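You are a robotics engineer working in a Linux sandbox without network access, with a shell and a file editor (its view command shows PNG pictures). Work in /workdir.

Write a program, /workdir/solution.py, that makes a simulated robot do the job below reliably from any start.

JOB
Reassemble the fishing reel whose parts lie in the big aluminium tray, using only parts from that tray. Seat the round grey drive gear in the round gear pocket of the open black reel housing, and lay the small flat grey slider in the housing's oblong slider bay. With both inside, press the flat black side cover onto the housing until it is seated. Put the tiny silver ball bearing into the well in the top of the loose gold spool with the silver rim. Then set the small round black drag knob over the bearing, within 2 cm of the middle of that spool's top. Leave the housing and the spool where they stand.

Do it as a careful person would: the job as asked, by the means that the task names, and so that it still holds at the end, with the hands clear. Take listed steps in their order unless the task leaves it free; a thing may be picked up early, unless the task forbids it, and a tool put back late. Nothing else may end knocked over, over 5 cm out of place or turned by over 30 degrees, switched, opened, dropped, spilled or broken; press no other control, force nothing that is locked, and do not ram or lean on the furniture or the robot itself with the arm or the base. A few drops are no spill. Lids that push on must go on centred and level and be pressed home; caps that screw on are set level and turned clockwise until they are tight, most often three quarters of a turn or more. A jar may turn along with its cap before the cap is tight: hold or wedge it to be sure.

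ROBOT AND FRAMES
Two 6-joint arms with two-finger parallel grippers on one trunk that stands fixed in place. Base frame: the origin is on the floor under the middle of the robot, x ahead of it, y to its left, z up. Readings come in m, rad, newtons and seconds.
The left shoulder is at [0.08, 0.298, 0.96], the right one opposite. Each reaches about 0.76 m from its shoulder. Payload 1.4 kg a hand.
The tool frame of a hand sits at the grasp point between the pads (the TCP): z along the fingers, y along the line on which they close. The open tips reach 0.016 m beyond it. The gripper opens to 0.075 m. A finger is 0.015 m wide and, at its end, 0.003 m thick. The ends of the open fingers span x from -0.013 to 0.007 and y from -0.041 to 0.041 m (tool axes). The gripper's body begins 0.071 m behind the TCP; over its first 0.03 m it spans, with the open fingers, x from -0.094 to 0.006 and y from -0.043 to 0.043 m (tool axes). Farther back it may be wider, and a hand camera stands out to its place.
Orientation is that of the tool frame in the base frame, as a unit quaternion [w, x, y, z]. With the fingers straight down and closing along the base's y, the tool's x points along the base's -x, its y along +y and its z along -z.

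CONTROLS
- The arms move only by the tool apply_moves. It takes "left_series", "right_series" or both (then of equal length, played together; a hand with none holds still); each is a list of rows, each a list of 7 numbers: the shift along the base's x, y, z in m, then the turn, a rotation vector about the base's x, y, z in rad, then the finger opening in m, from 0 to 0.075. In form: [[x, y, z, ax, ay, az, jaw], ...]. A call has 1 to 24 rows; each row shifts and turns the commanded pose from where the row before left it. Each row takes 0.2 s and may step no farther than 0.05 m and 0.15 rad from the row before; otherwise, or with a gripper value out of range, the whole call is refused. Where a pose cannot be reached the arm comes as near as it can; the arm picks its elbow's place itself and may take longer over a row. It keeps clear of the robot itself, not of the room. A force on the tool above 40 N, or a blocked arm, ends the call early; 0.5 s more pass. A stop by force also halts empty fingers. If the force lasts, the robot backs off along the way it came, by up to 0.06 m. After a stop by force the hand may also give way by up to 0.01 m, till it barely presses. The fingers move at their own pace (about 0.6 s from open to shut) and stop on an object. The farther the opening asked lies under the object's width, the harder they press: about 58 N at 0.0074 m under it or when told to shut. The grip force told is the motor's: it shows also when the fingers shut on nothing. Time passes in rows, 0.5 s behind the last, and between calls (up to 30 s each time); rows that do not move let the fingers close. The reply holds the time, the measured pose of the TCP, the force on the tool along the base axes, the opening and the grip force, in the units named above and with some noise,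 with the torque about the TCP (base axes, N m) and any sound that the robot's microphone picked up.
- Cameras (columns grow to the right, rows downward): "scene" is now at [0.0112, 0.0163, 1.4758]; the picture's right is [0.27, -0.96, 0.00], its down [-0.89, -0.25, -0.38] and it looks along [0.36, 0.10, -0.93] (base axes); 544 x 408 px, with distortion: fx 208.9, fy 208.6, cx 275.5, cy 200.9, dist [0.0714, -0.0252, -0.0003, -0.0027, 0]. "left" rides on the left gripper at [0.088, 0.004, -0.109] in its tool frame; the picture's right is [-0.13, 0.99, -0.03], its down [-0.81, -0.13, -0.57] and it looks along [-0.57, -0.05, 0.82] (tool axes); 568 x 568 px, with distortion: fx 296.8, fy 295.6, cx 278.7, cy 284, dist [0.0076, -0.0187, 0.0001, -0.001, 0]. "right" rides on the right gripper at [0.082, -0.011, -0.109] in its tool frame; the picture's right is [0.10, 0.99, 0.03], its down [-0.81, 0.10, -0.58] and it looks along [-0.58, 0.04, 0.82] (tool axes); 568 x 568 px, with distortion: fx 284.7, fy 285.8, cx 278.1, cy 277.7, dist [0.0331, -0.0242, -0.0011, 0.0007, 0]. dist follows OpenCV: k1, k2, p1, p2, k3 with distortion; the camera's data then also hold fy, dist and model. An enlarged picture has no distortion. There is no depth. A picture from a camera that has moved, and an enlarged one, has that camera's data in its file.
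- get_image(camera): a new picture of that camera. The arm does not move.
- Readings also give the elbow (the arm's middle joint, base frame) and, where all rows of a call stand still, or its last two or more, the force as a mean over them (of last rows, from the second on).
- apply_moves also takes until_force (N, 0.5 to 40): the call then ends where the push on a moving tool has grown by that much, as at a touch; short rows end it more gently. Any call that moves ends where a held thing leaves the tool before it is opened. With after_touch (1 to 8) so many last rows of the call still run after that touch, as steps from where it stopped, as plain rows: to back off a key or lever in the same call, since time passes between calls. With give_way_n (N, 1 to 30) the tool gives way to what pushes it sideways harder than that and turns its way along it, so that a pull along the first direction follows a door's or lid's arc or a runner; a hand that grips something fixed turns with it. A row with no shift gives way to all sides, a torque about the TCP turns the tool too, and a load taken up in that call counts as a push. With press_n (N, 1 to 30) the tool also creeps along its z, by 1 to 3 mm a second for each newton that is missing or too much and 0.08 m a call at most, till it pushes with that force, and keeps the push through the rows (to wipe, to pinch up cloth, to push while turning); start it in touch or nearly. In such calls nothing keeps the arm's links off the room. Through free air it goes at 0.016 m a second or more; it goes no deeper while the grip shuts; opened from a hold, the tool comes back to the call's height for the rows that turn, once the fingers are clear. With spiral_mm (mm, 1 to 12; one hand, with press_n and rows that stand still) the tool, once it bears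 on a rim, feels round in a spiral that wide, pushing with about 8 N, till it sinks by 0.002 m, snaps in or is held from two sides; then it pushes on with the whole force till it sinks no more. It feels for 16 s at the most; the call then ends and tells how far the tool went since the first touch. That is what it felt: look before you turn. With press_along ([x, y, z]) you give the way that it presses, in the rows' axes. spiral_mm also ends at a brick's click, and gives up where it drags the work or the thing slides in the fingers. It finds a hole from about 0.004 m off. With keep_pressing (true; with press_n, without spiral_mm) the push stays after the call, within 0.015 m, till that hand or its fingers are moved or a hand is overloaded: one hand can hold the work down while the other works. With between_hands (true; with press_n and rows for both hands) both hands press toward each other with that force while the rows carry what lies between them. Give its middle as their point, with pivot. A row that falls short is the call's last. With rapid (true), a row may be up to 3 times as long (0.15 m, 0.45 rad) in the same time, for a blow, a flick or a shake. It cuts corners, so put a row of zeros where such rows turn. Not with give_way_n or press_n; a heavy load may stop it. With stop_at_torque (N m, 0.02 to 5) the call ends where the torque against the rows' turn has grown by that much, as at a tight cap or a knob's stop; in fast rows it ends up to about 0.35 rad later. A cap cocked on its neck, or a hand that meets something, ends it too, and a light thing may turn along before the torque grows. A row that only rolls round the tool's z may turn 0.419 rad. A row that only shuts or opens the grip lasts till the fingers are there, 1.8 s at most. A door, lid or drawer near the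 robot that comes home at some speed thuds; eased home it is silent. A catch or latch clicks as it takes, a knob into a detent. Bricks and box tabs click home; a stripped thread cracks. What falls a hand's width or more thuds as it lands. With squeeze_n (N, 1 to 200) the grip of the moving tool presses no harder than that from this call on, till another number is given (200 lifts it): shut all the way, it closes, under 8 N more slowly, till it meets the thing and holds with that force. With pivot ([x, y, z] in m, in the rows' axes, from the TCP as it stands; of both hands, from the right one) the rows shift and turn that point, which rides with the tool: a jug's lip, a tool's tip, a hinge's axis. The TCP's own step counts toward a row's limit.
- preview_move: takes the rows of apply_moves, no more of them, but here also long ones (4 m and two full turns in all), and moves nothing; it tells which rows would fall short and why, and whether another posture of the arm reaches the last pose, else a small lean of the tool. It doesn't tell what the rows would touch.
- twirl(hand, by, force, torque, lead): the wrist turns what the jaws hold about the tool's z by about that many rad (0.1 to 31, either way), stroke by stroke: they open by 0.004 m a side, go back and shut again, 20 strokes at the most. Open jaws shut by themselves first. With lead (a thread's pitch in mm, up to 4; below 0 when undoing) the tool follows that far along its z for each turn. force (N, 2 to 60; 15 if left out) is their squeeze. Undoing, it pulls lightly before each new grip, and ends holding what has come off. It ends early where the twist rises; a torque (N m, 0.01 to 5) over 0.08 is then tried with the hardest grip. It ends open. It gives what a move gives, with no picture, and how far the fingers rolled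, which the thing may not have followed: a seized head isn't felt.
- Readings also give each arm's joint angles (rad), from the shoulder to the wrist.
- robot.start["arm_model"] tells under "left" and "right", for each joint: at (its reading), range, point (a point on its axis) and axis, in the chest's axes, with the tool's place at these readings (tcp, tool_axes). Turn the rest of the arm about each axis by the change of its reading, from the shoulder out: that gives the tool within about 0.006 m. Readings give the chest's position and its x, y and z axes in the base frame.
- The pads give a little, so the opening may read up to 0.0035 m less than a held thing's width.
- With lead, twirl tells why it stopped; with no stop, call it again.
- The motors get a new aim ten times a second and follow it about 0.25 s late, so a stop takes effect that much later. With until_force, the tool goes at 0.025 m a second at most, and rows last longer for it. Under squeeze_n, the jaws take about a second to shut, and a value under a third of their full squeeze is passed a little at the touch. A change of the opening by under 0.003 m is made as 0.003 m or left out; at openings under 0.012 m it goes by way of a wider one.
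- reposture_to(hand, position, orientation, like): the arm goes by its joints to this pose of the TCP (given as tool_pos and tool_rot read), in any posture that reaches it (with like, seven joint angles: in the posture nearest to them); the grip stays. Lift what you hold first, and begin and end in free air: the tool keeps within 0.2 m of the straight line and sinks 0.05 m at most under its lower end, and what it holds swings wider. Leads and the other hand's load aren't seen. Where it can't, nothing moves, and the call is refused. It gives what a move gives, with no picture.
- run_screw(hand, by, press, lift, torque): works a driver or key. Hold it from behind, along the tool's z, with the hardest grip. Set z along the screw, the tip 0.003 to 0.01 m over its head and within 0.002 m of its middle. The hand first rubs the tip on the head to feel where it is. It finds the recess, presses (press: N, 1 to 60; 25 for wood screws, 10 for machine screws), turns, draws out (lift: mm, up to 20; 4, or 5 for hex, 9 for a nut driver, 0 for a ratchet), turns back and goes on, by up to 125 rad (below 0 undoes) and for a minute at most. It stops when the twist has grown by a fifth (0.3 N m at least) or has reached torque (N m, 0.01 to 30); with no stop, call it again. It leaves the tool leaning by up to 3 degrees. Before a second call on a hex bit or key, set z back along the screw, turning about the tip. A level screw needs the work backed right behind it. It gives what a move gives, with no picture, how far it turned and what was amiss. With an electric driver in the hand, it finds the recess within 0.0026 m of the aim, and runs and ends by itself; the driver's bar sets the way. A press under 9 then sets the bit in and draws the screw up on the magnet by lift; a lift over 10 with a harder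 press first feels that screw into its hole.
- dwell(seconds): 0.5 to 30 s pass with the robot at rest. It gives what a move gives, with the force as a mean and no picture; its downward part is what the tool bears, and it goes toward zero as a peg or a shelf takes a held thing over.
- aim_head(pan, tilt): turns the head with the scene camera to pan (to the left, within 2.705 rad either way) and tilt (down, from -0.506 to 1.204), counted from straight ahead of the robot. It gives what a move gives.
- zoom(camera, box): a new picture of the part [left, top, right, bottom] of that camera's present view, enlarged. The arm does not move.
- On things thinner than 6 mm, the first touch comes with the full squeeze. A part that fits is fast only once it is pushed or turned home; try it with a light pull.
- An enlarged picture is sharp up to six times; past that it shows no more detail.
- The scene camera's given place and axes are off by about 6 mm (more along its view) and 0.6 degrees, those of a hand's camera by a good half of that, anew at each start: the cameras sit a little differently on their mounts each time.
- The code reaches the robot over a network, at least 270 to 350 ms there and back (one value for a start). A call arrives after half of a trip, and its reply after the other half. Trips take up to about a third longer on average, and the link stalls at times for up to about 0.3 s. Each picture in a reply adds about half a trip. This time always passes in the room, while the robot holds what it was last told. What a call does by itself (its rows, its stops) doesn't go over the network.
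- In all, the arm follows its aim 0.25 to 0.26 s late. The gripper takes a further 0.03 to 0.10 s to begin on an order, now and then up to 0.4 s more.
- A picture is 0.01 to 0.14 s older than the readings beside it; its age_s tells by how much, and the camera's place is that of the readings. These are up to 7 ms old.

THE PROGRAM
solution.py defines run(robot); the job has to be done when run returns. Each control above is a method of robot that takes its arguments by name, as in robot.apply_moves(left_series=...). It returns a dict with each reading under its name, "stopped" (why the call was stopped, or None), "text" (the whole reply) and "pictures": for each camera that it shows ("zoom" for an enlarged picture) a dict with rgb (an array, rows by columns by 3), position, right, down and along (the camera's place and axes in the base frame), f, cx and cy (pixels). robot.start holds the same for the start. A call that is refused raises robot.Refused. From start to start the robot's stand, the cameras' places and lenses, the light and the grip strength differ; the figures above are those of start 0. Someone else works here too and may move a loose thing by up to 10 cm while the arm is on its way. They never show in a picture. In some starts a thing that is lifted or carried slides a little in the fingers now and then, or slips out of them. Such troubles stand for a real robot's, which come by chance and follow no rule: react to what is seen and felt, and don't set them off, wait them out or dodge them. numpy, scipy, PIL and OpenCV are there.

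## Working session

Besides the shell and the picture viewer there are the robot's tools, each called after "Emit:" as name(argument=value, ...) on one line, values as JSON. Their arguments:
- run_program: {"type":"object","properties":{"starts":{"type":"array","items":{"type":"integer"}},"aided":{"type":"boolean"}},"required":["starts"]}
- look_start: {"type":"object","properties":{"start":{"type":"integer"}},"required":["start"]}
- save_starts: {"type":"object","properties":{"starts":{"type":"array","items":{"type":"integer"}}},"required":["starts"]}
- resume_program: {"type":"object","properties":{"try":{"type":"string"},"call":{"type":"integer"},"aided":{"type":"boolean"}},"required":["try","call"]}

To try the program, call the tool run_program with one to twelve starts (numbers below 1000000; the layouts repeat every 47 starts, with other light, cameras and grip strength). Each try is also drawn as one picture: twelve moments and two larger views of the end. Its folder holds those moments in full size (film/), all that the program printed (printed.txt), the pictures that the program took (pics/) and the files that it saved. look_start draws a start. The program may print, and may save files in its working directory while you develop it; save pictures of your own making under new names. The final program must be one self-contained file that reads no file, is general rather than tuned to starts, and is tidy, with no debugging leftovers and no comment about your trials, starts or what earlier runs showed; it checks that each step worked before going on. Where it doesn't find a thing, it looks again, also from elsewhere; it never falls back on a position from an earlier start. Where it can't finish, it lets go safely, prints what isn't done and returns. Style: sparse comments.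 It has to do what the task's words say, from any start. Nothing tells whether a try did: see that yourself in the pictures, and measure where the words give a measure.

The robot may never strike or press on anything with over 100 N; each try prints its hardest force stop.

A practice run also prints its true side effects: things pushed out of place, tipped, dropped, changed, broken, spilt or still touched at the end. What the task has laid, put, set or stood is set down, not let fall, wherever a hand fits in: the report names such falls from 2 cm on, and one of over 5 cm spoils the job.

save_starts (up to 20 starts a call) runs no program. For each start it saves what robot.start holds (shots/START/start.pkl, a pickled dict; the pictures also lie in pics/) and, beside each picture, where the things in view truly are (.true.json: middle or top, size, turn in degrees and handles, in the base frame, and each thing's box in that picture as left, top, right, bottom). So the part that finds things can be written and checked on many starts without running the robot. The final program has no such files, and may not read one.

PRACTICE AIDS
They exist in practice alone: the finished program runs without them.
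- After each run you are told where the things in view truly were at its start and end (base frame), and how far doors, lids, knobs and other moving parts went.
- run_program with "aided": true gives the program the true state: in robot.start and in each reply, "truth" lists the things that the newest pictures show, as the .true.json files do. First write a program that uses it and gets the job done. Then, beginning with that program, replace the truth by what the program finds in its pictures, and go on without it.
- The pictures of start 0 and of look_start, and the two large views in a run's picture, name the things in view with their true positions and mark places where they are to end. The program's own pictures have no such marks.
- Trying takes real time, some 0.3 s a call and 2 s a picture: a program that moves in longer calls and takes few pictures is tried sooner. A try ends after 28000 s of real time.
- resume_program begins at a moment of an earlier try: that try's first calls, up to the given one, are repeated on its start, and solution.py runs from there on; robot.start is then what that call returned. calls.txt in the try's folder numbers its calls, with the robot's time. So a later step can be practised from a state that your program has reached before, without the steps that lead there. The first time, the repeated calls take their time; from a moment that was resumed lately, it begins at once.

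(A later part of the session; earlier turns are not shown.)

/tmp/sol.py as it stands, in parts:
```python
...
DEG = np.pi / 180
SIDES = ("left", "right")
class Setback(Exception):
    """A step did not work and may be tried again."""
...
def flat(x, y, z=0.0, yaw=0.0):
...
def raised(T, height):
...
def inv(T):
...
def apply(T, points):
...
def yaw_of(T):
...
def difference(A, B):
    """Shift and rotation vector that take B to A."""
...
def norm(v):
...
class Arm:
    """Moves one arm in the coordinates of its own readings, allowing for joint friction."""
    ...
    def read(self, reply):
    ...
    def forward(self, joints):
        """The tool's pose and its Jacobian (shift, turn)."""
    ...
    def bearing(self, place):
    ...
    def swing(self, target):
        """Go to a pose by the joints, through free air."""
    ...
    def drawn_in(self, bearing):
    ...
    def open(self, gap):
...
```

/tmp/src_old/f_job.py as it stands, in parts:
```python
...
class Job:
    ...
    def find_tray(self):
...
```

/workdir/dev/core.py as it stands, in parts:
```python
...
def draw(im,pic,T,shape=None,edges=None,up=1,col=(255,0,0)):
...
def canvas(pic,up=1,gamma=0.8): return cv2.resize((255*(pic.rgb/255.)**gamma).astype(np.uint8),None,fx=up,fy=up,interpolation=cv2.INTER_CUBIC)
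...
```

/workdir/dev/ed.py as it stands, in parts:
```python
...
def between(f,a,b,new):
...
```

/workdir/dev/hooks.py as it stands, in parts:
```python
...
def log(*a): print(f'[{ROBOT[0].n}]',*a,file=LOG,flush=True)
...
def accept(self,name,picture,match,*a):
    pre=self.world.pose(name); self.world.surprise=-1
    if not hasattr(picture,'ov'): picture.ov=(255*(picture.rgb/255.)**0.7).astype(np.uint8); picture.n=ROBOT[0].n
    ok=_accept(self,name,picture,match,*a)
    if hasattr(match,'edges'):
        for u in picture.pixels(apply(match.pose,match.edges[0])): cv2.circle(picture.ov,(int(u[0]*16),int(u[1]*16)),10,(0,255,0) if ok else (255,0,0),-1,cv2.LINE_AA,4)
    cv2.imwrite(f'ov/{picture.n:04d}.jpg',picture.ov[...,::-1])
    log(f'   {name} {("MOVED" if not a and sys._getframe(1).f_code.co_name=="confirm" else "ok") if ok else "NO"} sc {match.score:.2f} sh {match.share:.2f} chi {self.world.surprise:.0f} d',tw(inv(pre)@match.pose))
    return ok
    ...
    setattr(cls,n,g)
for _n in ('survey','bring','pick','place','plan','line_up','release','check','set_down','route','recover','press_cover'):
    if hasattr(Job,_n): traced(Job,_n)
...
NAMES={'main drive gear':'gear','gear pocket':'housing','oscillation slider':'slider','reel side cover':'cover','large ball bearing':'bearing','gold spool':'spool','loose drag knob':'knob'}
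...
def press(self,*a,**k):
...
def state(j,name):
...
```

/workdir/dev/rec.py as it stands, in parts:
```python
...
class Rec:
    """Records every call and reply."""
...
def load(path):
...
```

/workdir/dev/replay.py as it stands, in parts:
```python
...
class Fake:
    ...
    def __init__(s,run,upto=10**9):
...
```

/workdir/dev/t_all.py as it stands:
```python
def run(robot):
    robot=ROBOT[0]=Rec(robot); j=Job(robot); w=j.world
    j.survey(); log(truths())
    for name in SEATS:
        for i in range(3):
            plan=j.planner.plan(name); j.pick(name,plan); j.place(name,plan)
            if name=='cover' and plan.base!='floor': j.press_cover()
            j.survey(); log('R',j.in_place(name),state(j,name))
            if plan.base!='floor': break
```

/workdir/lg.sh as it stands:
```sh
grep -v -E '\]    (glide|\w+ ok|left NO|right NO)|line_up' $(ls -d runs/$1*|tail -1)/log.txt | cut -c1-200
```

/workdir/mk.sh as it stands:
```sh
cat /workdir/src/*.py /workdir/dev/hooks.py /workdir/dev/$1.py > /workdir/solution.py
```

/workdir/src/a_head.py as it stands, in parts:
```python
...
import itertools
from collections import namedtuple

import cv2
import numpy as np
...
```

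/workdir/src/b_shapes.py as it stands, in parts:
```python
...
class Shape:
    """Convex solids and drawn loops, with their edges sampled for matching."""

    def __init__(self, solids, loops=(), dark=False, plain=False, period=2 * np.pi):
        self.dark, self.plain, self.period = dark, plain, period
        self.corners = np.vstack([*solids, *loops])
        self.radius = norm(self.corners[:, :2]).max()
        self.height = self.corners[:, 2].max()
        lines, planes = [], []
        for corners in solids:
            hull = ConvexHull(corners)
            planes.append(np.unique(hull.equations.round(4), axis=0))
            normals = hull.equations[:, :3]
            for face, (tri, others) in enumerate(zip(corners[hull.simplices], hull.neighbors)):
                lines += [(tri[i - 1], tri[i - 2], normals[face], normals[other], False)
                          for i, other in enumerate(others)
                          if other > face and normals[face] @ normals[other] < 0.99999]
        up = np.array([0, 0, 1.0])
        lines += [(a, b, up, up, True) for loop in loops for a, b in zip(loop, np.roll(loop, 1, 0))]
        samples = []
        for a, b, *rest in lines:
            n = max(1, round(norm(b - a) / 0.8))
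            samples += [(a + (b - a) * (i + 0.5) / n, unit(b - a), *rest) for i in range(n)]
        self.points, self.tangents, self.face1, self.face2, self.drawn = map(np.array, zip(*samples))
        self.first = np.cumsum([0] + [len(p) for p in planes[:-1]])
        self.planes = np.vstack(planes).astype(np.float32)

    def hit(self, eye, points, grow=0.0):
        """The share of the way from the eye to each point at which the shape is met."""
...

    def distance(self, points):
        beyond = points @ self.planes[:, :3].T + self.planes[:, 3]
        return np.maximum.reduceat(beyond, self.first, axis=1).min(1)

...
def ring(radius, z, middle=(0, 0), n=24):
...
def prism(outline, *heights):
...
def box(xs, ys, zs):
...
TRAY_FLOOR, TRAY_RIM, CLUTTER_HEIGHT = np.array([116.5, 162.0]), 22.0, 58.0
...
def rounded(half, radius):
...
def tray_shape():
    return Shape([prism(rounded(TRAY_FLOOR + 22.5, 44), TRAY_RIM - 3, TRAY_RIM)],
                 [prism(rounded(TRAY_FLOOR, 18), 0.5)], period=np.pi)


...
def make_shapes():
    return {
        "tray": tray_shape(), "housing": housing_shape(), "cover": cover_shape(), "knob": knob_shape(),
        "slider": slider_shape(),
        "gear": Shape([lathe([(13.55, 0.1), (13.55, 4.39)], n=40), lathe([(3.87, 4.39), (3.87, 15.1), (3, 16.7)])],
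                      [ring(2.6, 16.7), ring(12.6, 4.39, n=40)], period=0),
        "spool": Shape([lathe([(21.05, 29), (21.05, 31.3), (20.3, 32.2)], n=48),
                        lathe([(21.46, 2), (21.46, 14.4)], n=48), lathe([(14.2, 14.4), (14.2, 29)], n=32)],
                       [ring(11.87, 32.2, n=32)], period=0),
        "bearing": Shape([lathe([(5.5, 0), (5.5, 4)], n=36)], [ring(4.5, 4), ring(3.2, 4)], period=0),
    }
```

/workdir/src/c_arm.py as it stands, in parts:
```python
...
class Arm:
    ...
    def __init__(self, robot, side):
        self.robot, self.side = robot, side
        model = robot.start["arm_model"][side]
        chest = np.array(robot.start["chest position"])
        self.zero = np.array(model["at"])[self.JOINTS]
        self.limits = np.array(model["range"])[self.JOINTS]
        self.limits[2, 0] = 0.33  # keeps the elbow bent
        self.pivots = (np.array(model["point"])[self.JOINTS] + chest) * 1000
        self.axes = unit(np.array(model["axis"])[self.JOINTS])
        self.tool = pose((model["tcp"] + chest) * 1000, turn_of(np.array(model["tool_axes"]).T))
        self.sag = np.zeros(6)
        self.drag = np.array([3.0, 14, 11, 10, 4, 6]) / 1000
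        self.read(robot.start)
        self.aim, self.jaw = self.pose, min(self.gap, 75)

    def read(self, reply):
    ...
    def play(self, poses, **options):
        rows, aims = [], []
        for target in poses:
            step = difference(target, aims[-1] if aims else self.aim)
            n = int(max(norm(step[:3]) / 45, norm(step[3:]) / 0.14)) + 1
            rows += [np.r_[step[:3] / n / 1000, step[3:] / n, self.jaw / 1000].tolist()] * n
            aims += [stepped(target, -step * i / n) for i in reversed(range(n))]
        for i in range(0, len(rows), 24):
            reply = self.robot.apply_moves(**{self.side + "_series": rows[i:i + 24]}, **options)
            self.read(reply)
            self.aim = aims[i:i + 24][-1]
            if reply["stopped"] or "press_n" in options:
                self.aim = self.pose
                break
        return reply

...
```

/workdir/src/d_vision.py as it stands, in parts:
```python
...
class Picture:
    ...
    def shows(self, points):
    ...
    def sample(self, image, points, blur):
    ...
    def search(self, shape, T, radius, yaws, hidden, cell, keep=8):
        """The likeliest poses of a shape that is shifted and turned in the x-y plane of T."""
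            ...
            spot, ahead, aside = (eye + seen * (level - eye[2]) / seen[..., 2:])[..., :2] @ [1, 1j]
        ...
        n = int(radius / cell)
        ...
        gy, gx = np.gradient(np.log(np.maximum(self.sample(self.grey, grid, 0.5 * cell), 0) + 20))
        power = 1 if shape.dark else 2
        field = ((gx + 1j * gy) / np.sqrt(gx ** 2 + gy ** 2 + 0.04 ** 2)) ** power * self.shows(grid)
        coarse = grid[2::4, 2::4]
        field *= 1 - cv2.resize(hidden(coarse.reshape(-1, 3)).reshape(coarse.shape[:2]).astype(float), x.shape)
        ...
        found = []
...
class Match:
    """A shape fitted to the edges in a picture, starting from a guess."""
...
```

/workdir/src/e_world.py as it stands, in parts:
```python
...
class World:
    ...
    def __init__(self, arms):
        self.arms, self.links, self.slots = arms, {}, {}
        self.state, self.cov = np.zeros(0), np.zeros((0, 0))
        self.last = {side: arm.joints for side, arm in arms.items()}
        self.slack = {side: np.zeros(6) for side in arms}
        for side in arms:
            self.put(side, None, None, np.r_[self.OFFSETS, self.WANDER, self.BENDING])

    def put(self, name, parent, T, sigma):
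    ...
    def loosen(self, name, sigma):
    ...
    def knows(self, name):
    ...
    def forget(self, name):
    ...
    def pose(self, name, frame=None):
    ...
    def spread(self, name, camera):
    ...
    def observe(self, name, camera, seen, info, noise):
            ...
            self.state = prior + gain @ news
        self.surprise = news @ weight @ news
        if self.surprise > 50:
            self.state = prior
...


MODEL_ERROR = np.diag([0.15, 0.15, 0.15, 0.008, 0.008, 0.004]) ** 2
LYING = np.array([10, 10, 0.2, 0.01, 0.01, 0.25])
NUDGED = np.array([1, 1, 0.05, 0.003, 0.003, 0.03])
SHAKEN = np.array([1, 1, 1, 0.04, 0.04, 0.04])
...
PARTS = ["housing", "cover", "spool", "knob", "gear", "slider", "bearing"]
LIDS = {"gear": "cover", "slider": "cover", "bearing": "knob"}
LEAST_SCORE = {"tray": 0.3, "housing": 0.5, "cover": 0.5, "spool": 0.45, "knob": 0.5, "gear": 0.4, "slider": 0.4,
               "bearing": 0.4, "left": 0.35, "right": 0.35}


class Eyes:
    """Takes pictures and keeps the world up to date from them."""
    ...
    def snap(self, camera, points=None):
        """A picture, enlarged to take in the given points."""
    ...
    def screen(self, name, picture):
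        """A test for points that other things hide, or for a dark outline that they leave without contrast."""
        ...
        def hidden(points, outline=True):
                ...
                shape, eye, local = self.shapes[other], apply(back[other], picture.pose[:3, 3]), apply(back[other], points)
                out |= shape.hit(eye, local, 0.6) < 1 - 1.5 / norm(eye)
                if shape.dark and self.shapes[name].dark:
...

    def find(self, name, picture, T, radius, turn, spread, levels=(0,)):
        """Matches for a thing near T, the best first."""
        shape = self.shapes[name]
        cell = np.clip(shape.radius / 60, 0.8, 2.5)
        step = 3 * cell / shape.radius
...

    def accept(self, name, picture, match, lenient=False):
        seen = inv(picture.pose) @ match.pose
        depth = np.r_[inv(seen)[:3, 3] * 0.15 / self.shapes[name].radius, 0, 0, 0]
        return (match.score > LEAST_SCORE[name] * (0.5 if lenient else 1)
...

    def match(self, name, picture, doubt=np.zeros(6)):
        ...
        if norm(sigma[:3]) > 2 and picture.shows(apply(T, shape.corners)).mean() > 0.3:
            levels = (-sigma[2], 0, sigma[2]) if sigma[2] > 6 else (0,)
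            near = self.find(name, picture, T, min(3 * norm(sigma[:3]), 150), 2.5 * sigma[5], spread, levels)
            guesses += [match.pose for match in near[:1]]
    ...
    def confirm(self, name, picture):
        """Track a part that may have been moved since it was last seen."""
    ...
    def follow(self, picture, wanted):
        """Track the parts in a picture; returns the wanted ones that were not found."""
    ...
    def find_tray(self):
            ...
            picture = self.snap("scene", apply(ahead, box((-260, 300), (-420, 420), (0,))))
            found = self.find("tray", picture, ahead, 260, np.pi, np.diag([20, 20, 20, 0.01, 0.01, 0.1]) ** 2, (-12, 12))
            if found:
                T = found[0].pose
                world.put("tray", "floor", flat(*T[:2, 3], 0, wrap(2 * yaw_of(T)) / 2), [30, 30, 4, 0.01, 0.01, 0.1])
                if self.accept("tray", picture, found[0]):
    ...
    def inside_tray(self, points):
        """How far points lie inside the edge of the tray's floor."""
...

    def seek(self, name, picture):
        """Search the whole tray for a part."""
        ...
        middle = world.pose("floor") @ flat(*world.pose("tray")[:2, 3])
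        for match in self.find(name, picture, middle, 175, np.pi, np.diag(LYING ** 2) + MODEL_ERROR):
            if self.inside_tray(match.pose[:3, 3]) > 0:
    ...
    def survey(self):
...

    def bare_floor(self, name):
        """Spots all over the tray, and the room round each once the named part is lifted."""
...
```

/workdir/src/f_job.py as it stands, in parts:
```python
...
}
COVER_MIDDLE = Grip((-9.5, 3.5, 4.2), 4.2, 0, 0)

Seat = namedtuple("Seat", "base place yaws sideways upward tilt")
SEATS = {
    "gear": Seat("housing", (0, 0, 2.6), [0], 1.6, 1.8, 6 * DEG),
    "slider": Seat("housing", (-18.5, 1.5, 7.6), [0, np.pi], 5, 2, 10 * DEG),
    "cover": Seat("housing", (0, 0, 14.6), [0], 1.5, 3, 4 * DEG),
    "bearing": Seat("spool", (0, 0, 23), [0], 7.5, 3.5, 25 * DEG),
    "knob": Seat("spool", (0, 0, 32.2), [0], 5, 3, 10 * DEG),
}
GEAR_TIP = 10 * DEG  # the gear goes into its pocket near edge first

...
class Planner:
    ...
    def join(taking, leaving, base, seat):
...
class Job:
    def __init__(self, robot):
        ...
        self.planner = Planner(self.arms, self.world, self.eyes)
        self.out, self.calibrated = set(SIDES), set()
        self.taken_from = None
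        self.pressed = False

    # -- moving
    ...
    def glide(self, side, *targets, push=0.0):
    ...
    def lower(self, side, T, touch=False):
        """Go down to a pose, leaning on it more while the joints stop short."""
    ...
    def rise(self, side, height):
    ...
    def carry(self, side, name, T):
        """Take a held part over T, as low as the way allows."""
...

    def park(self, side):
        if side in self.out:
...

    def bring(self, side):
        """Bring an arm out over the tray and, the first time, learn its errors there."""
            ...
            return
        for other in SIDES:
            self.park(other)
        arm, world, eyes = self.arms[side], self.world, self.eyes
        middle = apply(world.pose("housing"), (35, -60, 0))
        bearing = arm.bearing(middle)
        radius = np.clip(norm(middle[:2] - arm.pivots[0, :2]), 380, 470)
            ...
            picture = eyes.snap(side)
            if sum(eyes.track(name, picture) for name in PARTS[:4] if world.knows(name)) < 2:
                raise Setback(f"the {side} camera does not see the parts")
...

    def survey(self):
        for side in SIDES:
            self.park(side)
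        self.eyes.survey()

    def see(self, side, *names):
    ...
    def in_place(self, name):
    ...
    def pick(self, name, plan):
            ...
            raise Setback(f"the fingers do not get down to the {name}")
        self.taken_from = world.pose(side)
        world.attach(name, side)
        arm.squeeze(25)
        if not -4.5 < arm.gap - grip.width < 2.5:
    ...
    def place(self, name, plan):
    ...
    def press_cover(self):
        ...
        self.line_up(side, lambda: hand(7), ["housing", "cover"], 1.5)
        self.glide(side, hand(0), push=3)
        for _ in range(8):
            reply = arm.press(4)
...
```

View /workdir/m.png

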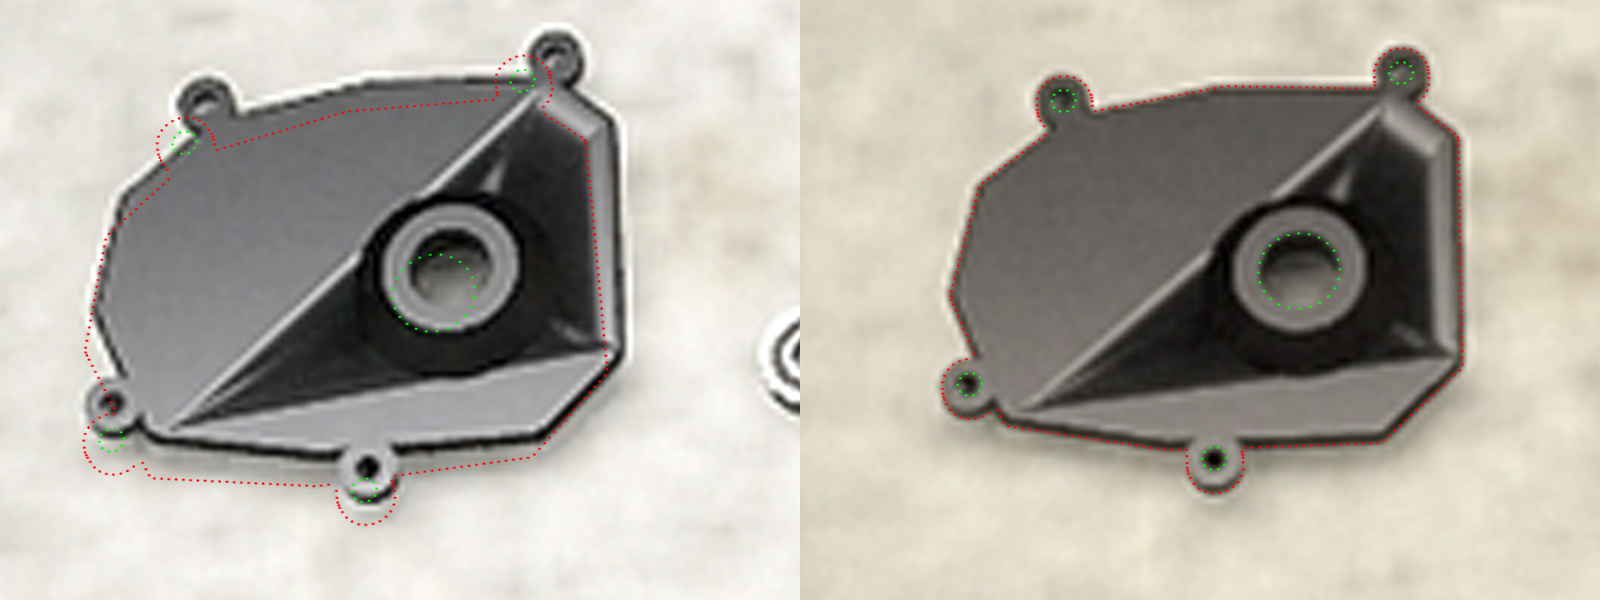

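```bash
cd /workdir && python3 - <<'E'
from dev.ed import *
sub('d','''        power = 1 if shape.dark else 2
        field = ((gx + 1j * gy) / np.sqrt(gx ** 2 + gy ** 2 + 0.04 ** 2)) ** power * self.shows(grid)
''','''        power, window = (1, 5) if shape.dark else (2, 1)
        strongest = cv2.dilate(gx ** 2 + gy ** 2, np.ones((window, window)))
        field = ((gx + 1j * gy) / np.sqrt(strongest + 0.04 ** 2)) ** power * self.shows(grid)
''')
E
cat > dev/seektest.py <<'E'
import sys; sys.path.insert(0,'/workdir')
from dev.core import *
from replay import Fake
import os
for r in sorted(d for a in sys.argv[1:] for d in glob.glob('/workdir/runs/'+a+'*')):
    f=Fake(os.path.basename(r)); j=Job(f); e=j.eyes; out=[]
    _f=e.find
    def find(name,*a,**k):
        ms=_f(name,*a,**k); o=[m.score for m in ms if norm(m.pose[:2,3]-ms[0].pose[:2,3])>8]
        out.append(f'{name[:4]} {ms[0].score:.2f}/{max(o+[0]):.2f}'); return ms
    e.find=find; j.survey(); print(r[14:],*out)
E
python3 dev/seektest.py 015 017 018 020 025
```

```text
015_start1 tray 0.93/0.89 hous 0.86/0.24 cove 0.82/0.22 spoo 0.29/0.25 knob 0.86/0.56 gear 0.93/0.64 slid 0.65/0.48 bear 0.68/0.49
015_start3 tray 0.91/0.71 hous 0.89/0.21 cove 0.86/0.13 spoo 0.25/0.25 knob 0.83/0.40 gear 0.74/0.46 slid 0.38/0.27 bear 0.67/0.53
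017_start2 tray 0.96/0.77 hous 0.85/0.25 cove 0.83/0.15 spoo 0.74/0.59 knob 0.85/0.36 gear 0.69/0.50 slid 0.58/0.44 bear 0.65/0.60
018_start0 tray 0.96/0.82 hous 0.73/0.20 cove 0.13/0.13 spoo 0.65/0.54 knob 0.88/0.35 gear 0.65/0.61 slid 0.57/0.35 bear 0.70/0.58
020_start4 tray 0.97/0.74 hous 0.85/0.29 cove 0.84/0.22 spoo 0.73/0.51 knob 0.86/0.38 gear 0.64/0.53 slid 0.63/0.43 bear 0.68/0.41
025_start5 tray 0.97/0.93 hous 0.83/0.19 cove 0.81/0.14 spoo 0.80/0.48 knob 0.80/0.18 gear 0.62/0.48 slid 0.64/0.37 bear 0.75/0.66
```

```bash
cd /workdir && python3 - <<'E'
from dev.core import *
from replay import Fake
f=Fake('018'); j=Job(f); j.survey(); w=j.world; e=j.eyes; p=e.overview
p.pose=w.pose(p.frame); sh=e.shapes['cover']; hid=e.screen('cover',p)
T=flat(313,111.5,743.15,-81*DEG)
m=Match(p,sh,T,T,np.diag(LYING**2)+MODEL_ERROR,hid,2); print(m.pose[:3,3],yaw_of(m.pose)/DEG,m.score,m.share)
_mt=cv2.matchTemplate; S=[]
def mt(a,b,c): r=_mt(a,b,c); S.append((a,b,r.copy())); return r
cv2.matchTemplate=mt
print([(t[:2,3]) for t in p.search(sh,m.pose,30,[0],hid,0.8)[:3]])
a,b,r=S[0]; print(r.max(),r[35:40,35:40])
def v(a,k): return cv2.resize(np.dstack([128+k*a,np.full(a.shape[:2],128)]).clip(0,255).astype(np.uint8),(600,600),interpolation=0)
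im=canvas(p,6); draw(im,p,m.pose,sh,up=6)
cv2.imwrite('m.png',np.hstack([v(a,127),v(b,20000),im[1500:2100,900:1500,::-1]]))
E
```

```text
[312.66 111.04 743.25] -84.08921172563612 0.3859063 1.0
[array([312.75, 110.24]), array([309.24, 113.1 ]), array([321.16, 114.32])]
0.35410145 [[0.19 0.17 0.2  0.21 0.16]
 [0.27 0.27 0.31 0.33 0.25]
 [0.28 0.26 0.31 0.35 0.28]
 [0.12 0.09 0.14 0.21 0.17]
 [0.03 0.01 0.06 0.12 0.1 ]]
```

View /workdir/m.png

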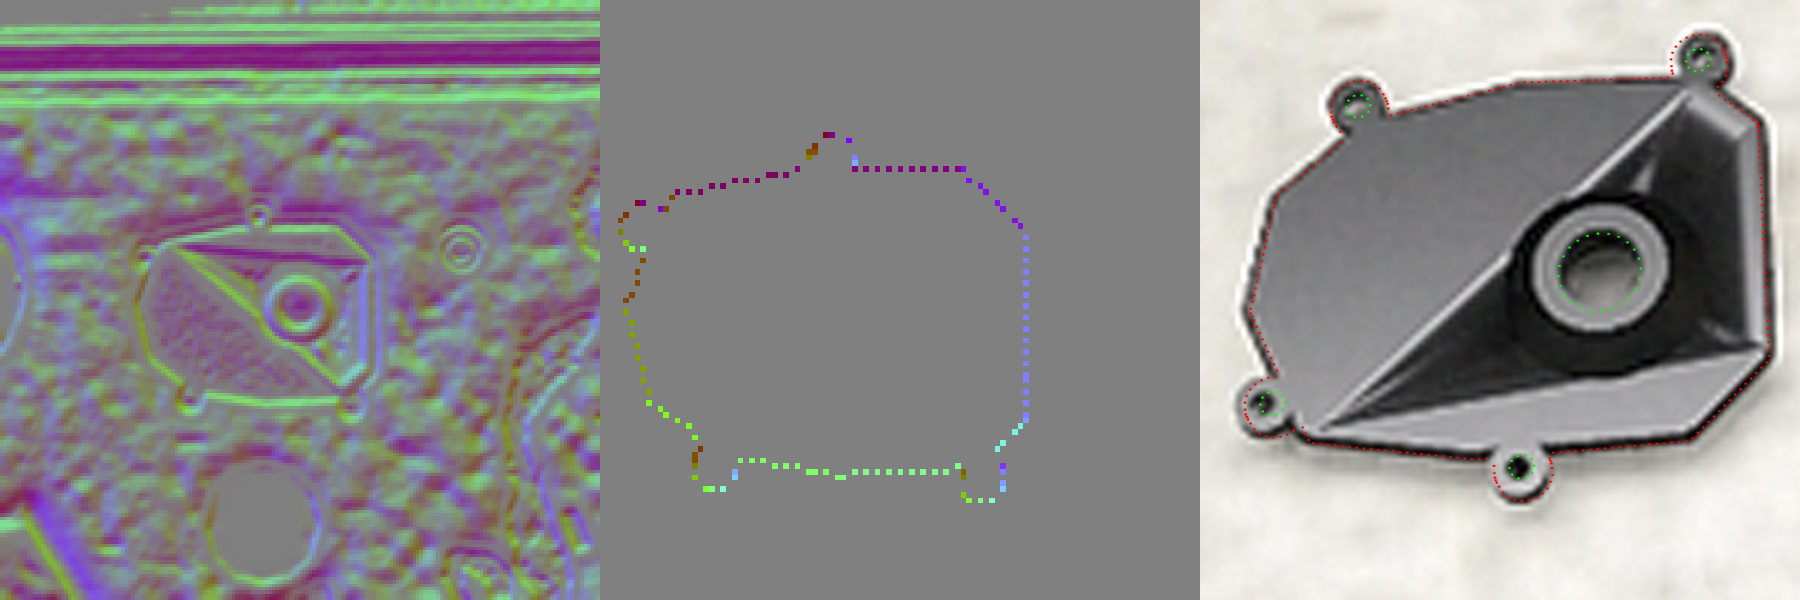

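```bash
cd /workdir && python3 - <<'E'
from dev.core import *
from replay import Fake
ims=[]
for r in ('018','017'):
    f=Fake(r); j=Job(f); j.survey(); w=j.world; e=j.eyes; p=e.overview
    p.pose=w.pose(p.frame); im=canvas(p,1.6,1.3); draw(im,p,w.pose('tray'),e.shapes['tray'],up=1.6); ims.append(im)
    print([t for t in f.R[0][2]['truth'] if 'tray' in t['name']])
cv2.imwrite('m.png',np.hstack(ims)[...,::-1])
import json
S=set()
for g in glob.glob('shots/*/pics/*scene.true.json'):
    for t in json.load(open(g))['things']:
        if t['name'] in NAMES: S.add((t['name'],tuple(t['size'])))
print(sorted(S))
E
```

```text
[]
[]
[('aluminium work tray', (0.37, 0.277, 0.024)), ('gear pocket', (0.028, 0.028)), ('gold spool', (0.043, 0.043, 0.032)), ('large ball bearing', (0.011, 0.011, 0.004)), ('loose drag knob', (0.025, 0.025, 0.01)), ('main drive gear', (0.027, 0.027, 0.017)), ('oscillation slider', (0.022, 0.027, 0.008)), ('reel side cover', (0.057, 0.051, 0.009))]
```

View /workdir/m.png

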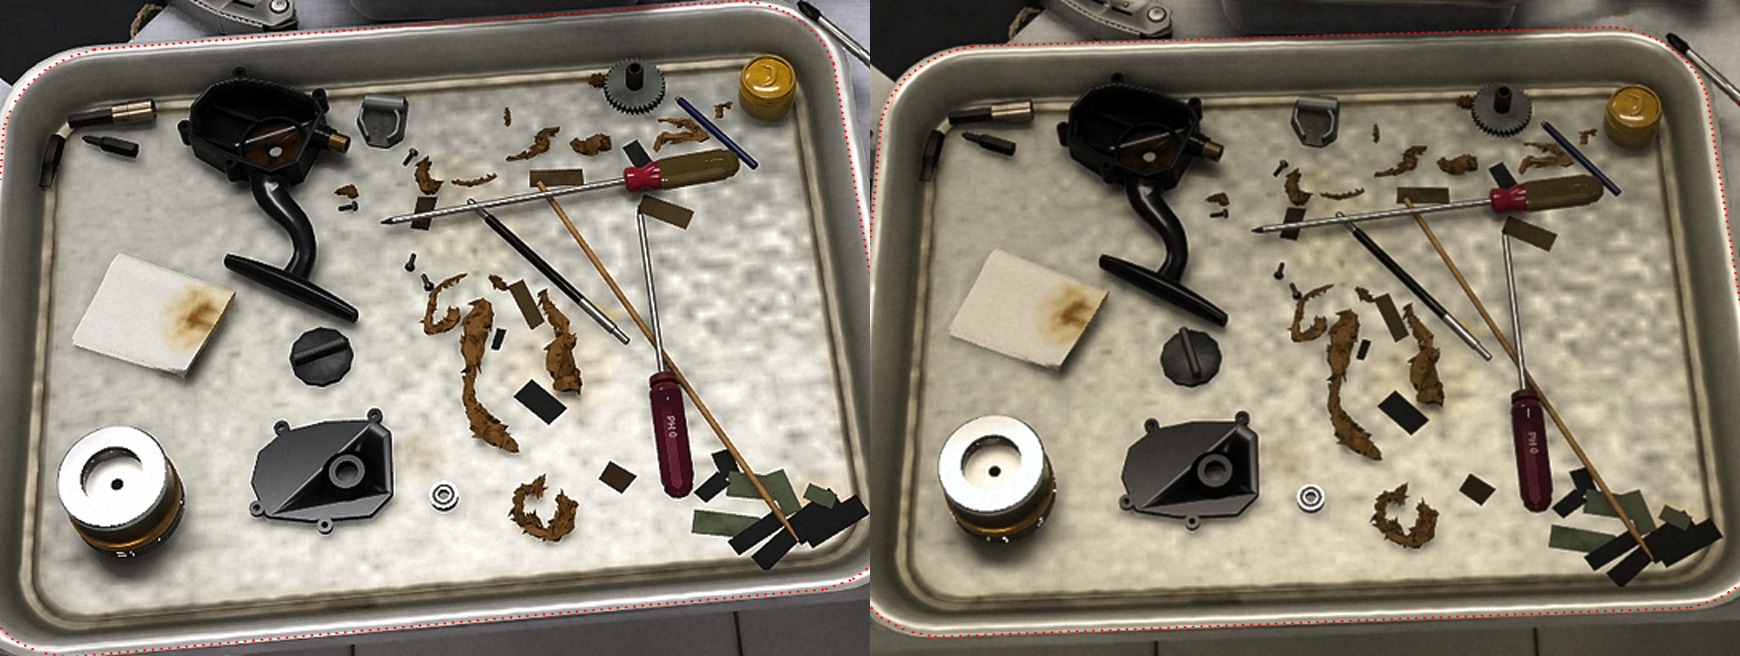

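```bash
cd /workdir && python3 - <<'E'
from dev.ed import *
sub('b','''    def __init__(self, solids, loops=(), dark=False, plain=False, period=2 * np.pi):
        self.dark, self.plain, self.period = dark, plain, period
''','''    def __init__(self, solids, loops=(), dark=False, plain=False, period=2 * np.pi, well=0.0, error=0.15):
        self.dark, self.plain, self.period, self.well, self.error = dark, plain, period, well, error
''')
sub('b','''    def distance(self, points):
''','''    def hides(self, eye, points):
        share = np.minimum(self.hit(eye, points, 0.6), 1)
        entry = eye + share[:, None] * (points - eye)
        return (share < 1 - 1.5 / norm(eye)) & (np.maximum(norm(entry[:, :2]), norm(points[:, :2])) >= self.well)

    def distance(self, points):
''')
sub('b','''    return Shape([prism(rounded(TRAY_FLOOR + 22.5, 44), TRAY_RIM - 3, TRAY_RIM)],
                 [prism(rounded(TRAY_FLOOR, 18), 0.5)], period=np.pi)''','''    return Shape([prism(rounded(TRAY_FLOOR, 18), 0, 0.5)], [prism(rounded(TRAY_FLOOR + 23, 44), TRAY_RIM - 1.5)],
                 period=np.pi, error=3)''')
sub('b','[ring(11.87, 32.2, n=32)], period=0)','[ring(11.87, 32.2, n=32)], period=0, well=11.87)')
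sub('e','out |= shape.hit(eye, local, 0.6) < 1 - 1.5 / norm(eye)','out |= shape.hides(eye, local)')
sub('e','''        seen = inv(picture.pose) @ match.pose
        depth = np.r_[inv(seen)[:3, 3] * 0.15 / self.shapes[name].radius, 0, 0, 0]''','''        seen, shape = inv(picture.pose) @ match.pose, self.shapes[name]
        depth = np.r_[inv(seen)[:3, 3] * shape.error / shape.radius, 0, 0, 0]''')
sub('e','[30, 30, 4, 0.01, 0.01, 0.1]','[30, 30, 0.3, 0.005, 0.005, 0.1]')
sub('e','''    def find(self, name, picture, T, radius, turn, spread, levels=(0,)):
        """Matches for a thing near T, the best first."""
        shape = self.shapes[name]
''','''    def find(self, name, picture, T, radius, turn, spread):
        """Matches for a thing near T, the best first."""
        shape, depth = self.shapes[name], np.sqrt(spread[2, 2])
        levels = (-depth, 0, depth) if depth > 6 else (0,)
''')
sub('e','''            levels = (-sigma[2], 0, sigma[2]) if sigma[2] > 6 else (0,)
            near = self.find(name, picture, T, min(3 * norm(sigma[:3]), 150), 2.5 * sigma[5], spread, levels)''','''            near = self.find(name, picture, T, min(3 * norm(sigma[:3]), 150), 2.5 * sigma[5], spread)''')
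sub('e','np.diag([20, 20, 20, 0.01, 0.01, 0.1]) ** 2, (-12, 12))','np.diag([20, 20, 16, 0.01, 0.01, 0.1]) ** 2)')
sub('e','''        for match in self.find(name, picture, middle, 175, np.pi, np.diag(LYING ** 2) + MODEL_ERROR):''','''        spread = np.diag(LYING ** 2 + np.diag(world.spread("tray", picture.frame)))
        for match in self.find(name, picture, middle, 175, np.pi, spread):''')
E
cat > dev/seektest.py <<'E'
import sys; sys.path.insert(0,'/workdir')
from dev.core import *
from replay import Fake
import os
for r in sorted(d for a in sys.argv[1:] for d in glob.glob('/workdir/runs/'+a+'*')):
    f=Fake(os.path.basename(r)); j=Job(f); e=j.eyes; w=j.world; out=[]
    _f=e.find
    def find(name,*a,**k):
        ms=_f(name,*a,**k); o=[m for m in ms if name!='tray' and norm(m.pose[:2,3]-ms[0].pose[:2,3])>12 and e.inside_tray(m.pose[:3,3])>0]
        out.append(f'{name[:4]} {ms[0].score:.2f}'+(f"/{o[0].score:.2f}@{apply(inv(w.pose('tray')),o[0].pose[:3,3])[:2].astype(int)}" if o and o[0].score>0.35 else '')); return ms
    e.find=find; t=time.time(); j.survey()
    z=[t['foot_top_z'][0]*1000 for t in f.R[f.i][2].get('truth',[]) if 'open reel h' in t['name']]+[0]
    print(r[14:],*out,f"dz {w.pose('floor')[2,3]-z[0]:.0f} t{time.time()-t:.0f}",w.pose('housing','tray')[:2,3].round(1))
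E
python3 dev/seektest.py 015 017 018 020 025
```

```text
015_start1 tray 0.84 hous 0.88 cove 0.84 spoo 0.26 knob 0.85/0.56@[  93 -151] gear 0.92/0.57@[-17  51] slid 0.66/0.49@[-14  53] bear 0.66/0.50@[-57  29] dz 1 t11 [88.1 66.7]
015_start3 tray 0.87 hous 0.90 cove 0.86 spoo 0.24 knob 0.83/0.41@[  93 -151] gear 0.75/0.47@[-16  48] slid 0.32 bear 0.73/0.54@[-18  42] dz -9 t11 [87.6 66.4]
017_start2 tray 0.87 hous 0.83 cove 0.84 spoo 0.75 knob 0.85/0.37@[  92 -151] gear 0.69/0.52@[-16  47] slid 0.57/0.41@[-12  49] bear 0.75/0.45@[53  2] dz -5 t11 [87.7 66.8]
018_start0 tray 0.87 hous 0.81 cove 0.81 spoo 0.75/0.39@[-86 118] knob 0.91/0.37@[  93 -151] gear 0.64/0.53@[-15  48] slid 0.62 bear 0.72/0.39@[-55  29] dz -2 t11 [87.6 66.9]
020_start4 tray 0.87 hous 0.83 cove 0.85 spoo 0.73 knob 0.86/0.39@[  93 -151] gear 0.64/0.52@[-15  48] slid 0.62 bear 0.73/0.39@[53  1] dz -4 t11 [87.7 66.9]
025_start5 tray 0.87 hous 0.81 cove 0.83 spoo 0.80 knob 0.81 gear 0.62/0.49@[-18  44] slid 0.63/0.37@[-15  44] bear 0.72/0.43@[-18  37] dz -6 t12 [87.6 67. ]
```

```bash
cd /workdir && python3 - <<'E'
from dev.ed import *
s=open('src/f_job.py').read()
seats=s[s.index('Seat = namedtuple'):s.index('GEAR_TIP =')]
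sub('f',seats,'')
sub('f','(-9.5, 3.5, 4.2), 4.2, 0, 0)\n\n','(-9.5, 3.5, 4.2), 4.2, 0, 0)\n')
sub('e','''LIDS = {"gear": "cover", "slider": "cover", "bearing": "knob"}
''','')
sub('e','''"left": 0.35, "right": 0.35}
''','''"left": 0.35, "right": 0.35}

'''+seats.replace('[0], 1.5, 3, 4 * DEG','[0], 2, 4, 5 * DEG'))
sub('e','NUDGED = ','FALLEN = np.array([10, 10, 2, 0.1, 0.1, 0.25])\nNUDGED = ')
sub('e','''        self.surprise = news @ weight @ news
        if self.surprise > 50:''','''        if news @ weight @ news > 50:''')
sub('e','''        self.arms, self.links, self.slots = arms, {}, {}
''','''        self.arms, self.links, self.slots = arms, {}, {}
''')
sub('e','''        for side in arms:
            self.put(side, None, None, np.r_[self.OFFSETS, self.WANDER, self.BENDING])
''','''
    def put_arm(self, side, mount):
        self.put(side, None, None, np.r_[self.OFFSETS, self.WANDER, self.BENDING])
        self.put(side + " camera", side, mount, [4, 4, 4, 0.005, 0.005, 0.005])
''')
sub('e','''        for side in SIDES:
            world.put(side + " camera", side, self.mounts[side], [4, 4, 4, 0.005, 0.005, 0.005])
''','''        self.handled = set()
        self.start_afresh()

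    def start_afresh(self):
        """Forget everything but how the assembled parts sit."""
        for name in ["tray"] + PARTS:
            if self.world.parent(name) == "floor":
                self.world.forget(name)
        for side in SIDES:
            self.world.put_arm(side, self.mounts[side])
        self.calibrated = set()
''')
between('e','    def seek(self','    def bare_floor','''    def colourless(self, name, picture, T):
        inner = apply(T, self.shapes[name].corners * (0.6, 0.6, 1))
        tint = (picture.sample(picture.rgb, inner, 0.5) + 20.0) / (np.median(picture.rgb, (0, 1)) + 20)
        return np.ptp(np.median(np.log(tint), 0)) < 0.3

    def seek(self, name, picture):
        """Search the whole tray for a part and, once it has been handled, the part that it goes on."""
        world = self.world
        world.forget(name)
        picture.pose = world.pose(picture.frame)
        areas = [("floor", flat(*world.pose("tray")[:2, 3]), 175, FALLEN if name in self.handled else LYING)]
        if name in self.handled and world.knows(SEATS[name].base):
            areas += [(SEATS[name].base, raised(pose(SEATS[name].place), up), 25, FALLEN) for up in (0, 5, 10)]
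        doubt = np.diag(world.spread("tray", picture.frame))
        found = [(match, parent, sigma) for parent, T, radius, sigma in areas
                 for match in self.find(name, picture, world.pose(parent) @ T, radius, np.pi, np.diag(sigma ** 2 + doubt))]
        for match, parent, sigma in sorted(found, key=lambda item: -item[0].score):
            if (match.score > 0.45 and match.share > 0.5 and self.inside_tray(match.pose[:3, 3]) > 0
                    and (name == "spool" or self.colourless(name, picture, match.pose))):
                world.put(name, parent, inv(world.pose(parent)) @ match.pose, sigma * (5, 5, 1, 1, 1, 1))
                if parent == "floor":
                    world.links[name] = parent, flat(*match.pose[:2, 3], 0, yaw_of(match.pose))
                if self.accept(name, picture, match):
                    return True
                world.forget(name)
        return False

    def survey(self):
        world = self.world
        if not world.knows("tray"):
            self.find_tray()
        corners = box(*np.outer(TRAY_FLOOR + 6, (-1, 1)), (0, 25))
        picture = self.overview = self.snap("scene", apply(world.pose("tray"), corners))
        for name in PARTS:
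            if not (world.knows(name) and (self.match(name, picture).share < 0.4 or self.confirm(name, picture))):
                self.seek(name, picture)

    def scan(self, side, name):
        """Search the tray for a part with a hand's camera, a quarter at a time."""
        for x, y in itertools.product((1, -1), repeat=2):
            quarter = box((-20 * x, TRAY_FLOOR[0] * x), (-20 * y, TRAY_FLOOR[1] * y), (0, 20))
            picture = self.snap(side, apply(self.world.pose("tray"), quarter))
            self.follow(picture, ())
            if self.seek(name, picture):
                return

''')
sub('c','''        self.read(robot.start)
        self.aim, self.jaw = self.pose, min(self.gap, 75)
''','''        self.read(robot.start)
        self.aim, self.jaw, self.sounds = self.pose, min(self.gap, 75), ""
''')
sub('c','''            self.aim = aims[i:i + 24][-1]
            if reply["stopped"] or "press_n" in options:
                self.aim = self.pose
''','''            self.aim = aims[i:i + 24][-1]
            self.sounds += "".join(line for line in reply["text"].splitlines() if line.startswith("heard"))
            if reply["stopped"]:
                self.aim = self.forward(self.joints + self.sag)[0]
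''')
sub('f','''        self.out, self.calibrated = set(SIDES), set()
        self.taken_from = None
        self.pressed = False
''','''        self.out = set(SIDES)
        self.taken_from = None
        self.pressed = self.jammed = False
''')
sub('f','self.calibrated','self.eyes.calibrated')
sub('f','side not in self.eyes.calibrated','side not in eyes.calibrated')
sub('f','self.eyes.calibrated.add','eyes.calibrated.add')
sub('f','''        middle = apply(world.pose("housing"), (35, -60, 0))
''','''        landmarks = list(filter(world.knows, PARTS[:4]))
        middle = np.mean([world.pose(name)[:3, 3] for name in landmarks[:1] + landmarks + ["tray"]], 0)
''')
sub('f','''for name in PARTS[:4] if world.knows(name)) < 2''','''for name in landmarks) < min(2, len(landmarks))''')
sub('f','''    def survey(self):
        for side in SIDES:
            self.park(side)
        self.eyes.survey()
''','''    def hunt(self, name):
        """Look from the hands for a part that the scene camera does not find."""
        for side in SIDES:
            if not self.world.knows(name):
                self.bring(side)
                self.eyes.scan(side, name)
        if not self.world.knows(name):
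            raise Setback(f"the {name} was not found")
''')
between('f','    def park(self','    def bring','''    def park(self):
        for side in sorted(self.out):
            arm = self.arms[side]
            if side in self.eyes.calibrated:
                with suppress(Setback):
                    self.rise(side, 40)
                    self.rise(side, 70)
            arm.swing(arm.drawn_in(arm.bearing(arm.pose[:3, 3])))
            arm.swing(arm.drawn_in(10 * DEG * np.sign(arm.pivots[0, 1])))
            self.out.remove(side)

''')
sub('f','''        for other in SIDES:
            self.park(other)
''','''        self.park()
''')
sub('a','from collections import namedtuple\n','from collections import namedtuple\nfrom contextlib import suppress\n')
sub('f','''        self.taken_from = world.pose(side)
''','''        self.taken_from = world.pose(side)
        self.eyes.handled.add(name)
''')
between('f','''        self.glide(side, hand(0), push=3)
''',None,'''        arm.sounds = ""
        self.glide(side, hand(0), push=3)
        for _ in range(10):
            if "snap" in arm.sounds or arm.force[2] > 34 or arm.press(4)["stopped"]:
                break
        self.pressed = "snap" in arm.sounds
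        self.jammed = not self.pressed
        if self.pressed:
            world.put("cover", "housing", pose(SEATS["cover"].place), 0.3 * SHAKEN)
        self.rise(side, 50)
        world.loosen(side, np.r_[np.zeros(6), world.WANDER, np.zeros(3)])
        if self.jammed:
            raise Setback("the cover did not snap on")
        self.see(side, "housing", "cover")

    # -- the order of work

    def undone(self):
        return [name for name, home in SEATS.items() if not (self.pressed and home.base == "housing")
                and (name == "cover" or not self.in_place(name))]

    def advance(self):
        """Look at the tray and do the first step that is still to be done."""
        self.park()
        self.eyes.survey()
        for name in self.undone()[:1]:
            for wanted in ("spool", SEATS[name].base, name):
                self.hunt(wanted)
            if self.jammed or not self.in_place(name):
                self.jammed = False
                plan = self.planner.plan(name)
                self.pick(name, plan)
                self.place(name, plan)
            elif name == "cover":
                self.press_cover()
            return True
        return False

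    def let_go(self):
        """Put a part that is still in a hand back where it came from."""
        world = self.world
        for name, side in itertools.product(SEATS, SIDES):
            if world.parent(name) == side:
                arm = self.arms[side]
                with suppress(Setback):
                    if arm.gap > 2 and norm(difference(self.taken_from, world.pose(side))[:2]) > 5:
                        self.carry(side, name, self.taken_from)
                if arm.gap > 2:
                    hand = world.pose(side)
                    with suppress(Setback):
                        self.lower(side, raised(hand, self.taken_from[2, 3] - hand[2, 3]))
                    arm.open(arm.gap + 6)
                world.forget(name)


def run(robot):
    job, in_a_row = Job(robot), 0
    for _ in range(30):
        try:
            if not job.advance():
                print("The reel is assembled.")
                return
            in_a_row = 0
        except (Setback, robot.Refused) as trouble:
            print(f"Setback: {trouble}.")
            job.let_go()
            job.park()
            in_a_row += 1
            if in_a_row == 7:
                break
            if in_a_row % 2 == 0:
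                job.eyes.start_afresh()
    job.park()
    print("Not done, these parts are not fitted:", ", ".join(job.undone()))
''')
h=open('dev/hooks.py').read()
h=h.replace("; self.world.surprise=-1","").replace(" chi {self.world.surprise:.0f}","").replace("('survey','bring',","('advance','let_go','bring',")
h+='''
_play=Arm.play
def play(self,*a,**k):
    r=_play(self,*a,**k)
    x=[l for l in r['text'].split('\\n') if not l.startswith(('left','right','chest','head','clock'))]
    if r['stopped'] or x: log('!!',r['stopped'],x,'gap',round(self.gap,1))
    return r
Arm.play=play
_survey=Eyes.survey
def survey(self):
    _survey(self)
    for name in SEATS:
        if name in self.handled: log('R',JOB[0].in_place(name),self.world.parent(name),state(JOB[0],name))
Eyes.survey=survey
JOB=[None]; _init=Job.__init__
def init(self,r): JOB[0]=self; _init(self,r)
Job.__init__=init
_print=print
def print(*a,**k):
    _print(*a,**k)
    if 'file' not in k: log('PRINT',*a)
'''
open('dev/hooks.py','w').write(h)
open('dev/t_all.py','w').write('''_run=run
def run(robot):
    ROBOT[0]=Rec(robot); _run(ROBOT[0]); log('END',f't={time.time()-T0:.0f}')
''')
sub('dev/seektest.py','j.survey()','j.park(); e.survey()')
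E
python3 dev/seektest.py 017 018 020 025; sh mk.sh t_all; python3 dev/replay.py 025 50; sh lg.sh replay | tail -22
```

```text
017_start2 tray 0.87 hous 0.83 cove 0.84 spoo 0.75 knob 0.85/0.37@[  92 -151] gear 0.69/0.52@[-16  47] slid 0.57/0.41@[-12  49] bear 0.75/0.45@[53  2] dz -5 t12 [87.7 66.8]
018_start0 tray 0.87 hous 0.81 cove 0.81 spoo 0.75/0.39@[-86 118] knob 0.91/0.37@[  93 -151] gear 0.64/0.53@[-15  48] slid 0.62 bear 0.72/0.39@[-55  29] dz -2 t12 [87.6 66.9]
020_start4 tray 0.87 hous 0.83 cove 0.85 spoo 0.73 knob 0.86/0.39@[  93 -151] gear 0.64/0.52@[-15  48] slid 0.62 bear 0.73/0.39@[53  1] dz -4 t12 [87.7 66.9]
025_start5 tray 0.87 hous 0.81 cove 0.83 spoo 0.80 knob 0.81 gear 0.62/0.49@[-18  44] slid 0.63/0.37@[-15  44] bear 0.72/0.43@[-18  37] dz -6 t12 [87.6 67. ]
[8]   plan 4.0 right housing [0. 0.] [24.  -0.3 44.9]
[8] pick gear t=15
[8] bring right t=15
[14] S spot in tool [31.  -0.7 54.1] tips 55.4 gap 16.2
[16] S spot in tool [10.7  1.3 33.7] tips 28.5 gap 16.2
[20] S spot in tool [ 6.4  0.7 23. ] tips 17.0 gap 16.2
[23] S spot in tool [ 4.1 -0.1 12. ] tips 6.0 gap 16.2
[25] S spot in tool [ 4.1  0.  11.7] tips 5.7 gap 6.6
[27] S spot in tool [ 4.2  0.  11.6] tips 5.6 gap 6.7
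[27] place gear t=22
[30] S gear at [-0.8 -0.  27.1] mid [ 0.6 -0.6 35.4] yaw 157.6 tilt 10.2 | true mid [ 0.4 -0.9 35.6] yaw -137 tilt 11 base [466.  116.  770.4] -115.0
[33] S gear at [-1.7  0.4 23.1] mid [-0.3 -0.1 31.4] yaw 157.3 tilt 10.1 | true mid [ 0.   0.  31.6] yaw -137 tilt 10 base [466.  116.  770.4] -115.0
[38] S gear at [-2.4  0.9 12.8] mid [-1.   0.4 21.1] yaw 157.1 tilt 10.3 | true mid [-1.3  0.5 20.6] yaw -137 tilt 10 base [466.  116.  770.4] -115.0
[40] S gear at [0.7 0.7 5.3] mid [ 2.1  0.1 13.5] yaw 157.7 tilt 10.8 | true mid [ 2.2 -0.1 13.6] yaw -137 tilt 11 base [466.  115.  770.4] -115.0
[40] release gear right housing t=26
[43] S gear at [0.3 0.5 3.4] mid [ 0.2  0.5 11.8] yaw 157.7 tilt 0.6 | true mid [ 0.  -0.  10.6] yaw -138 tilt 0 base [466.  115.  770.4] -115.0
[43] advance t=28
[47] R True housing gear at [0.3 0.5 3.4] mid [ 0.2  0.5 11.8] yaw 157.6 tilt 0.5 | true mid [ 0.  -0.  10.6] yaw -138 tilt 0 base [466.  115.  770.4] -115.0
[47] plan slider t=30
[47]   plan 2.4 left housing [-18.5   1.5] [ 24.   -1.  -24.3]
[47] pick slider t=31
[47] bring left t=31
```

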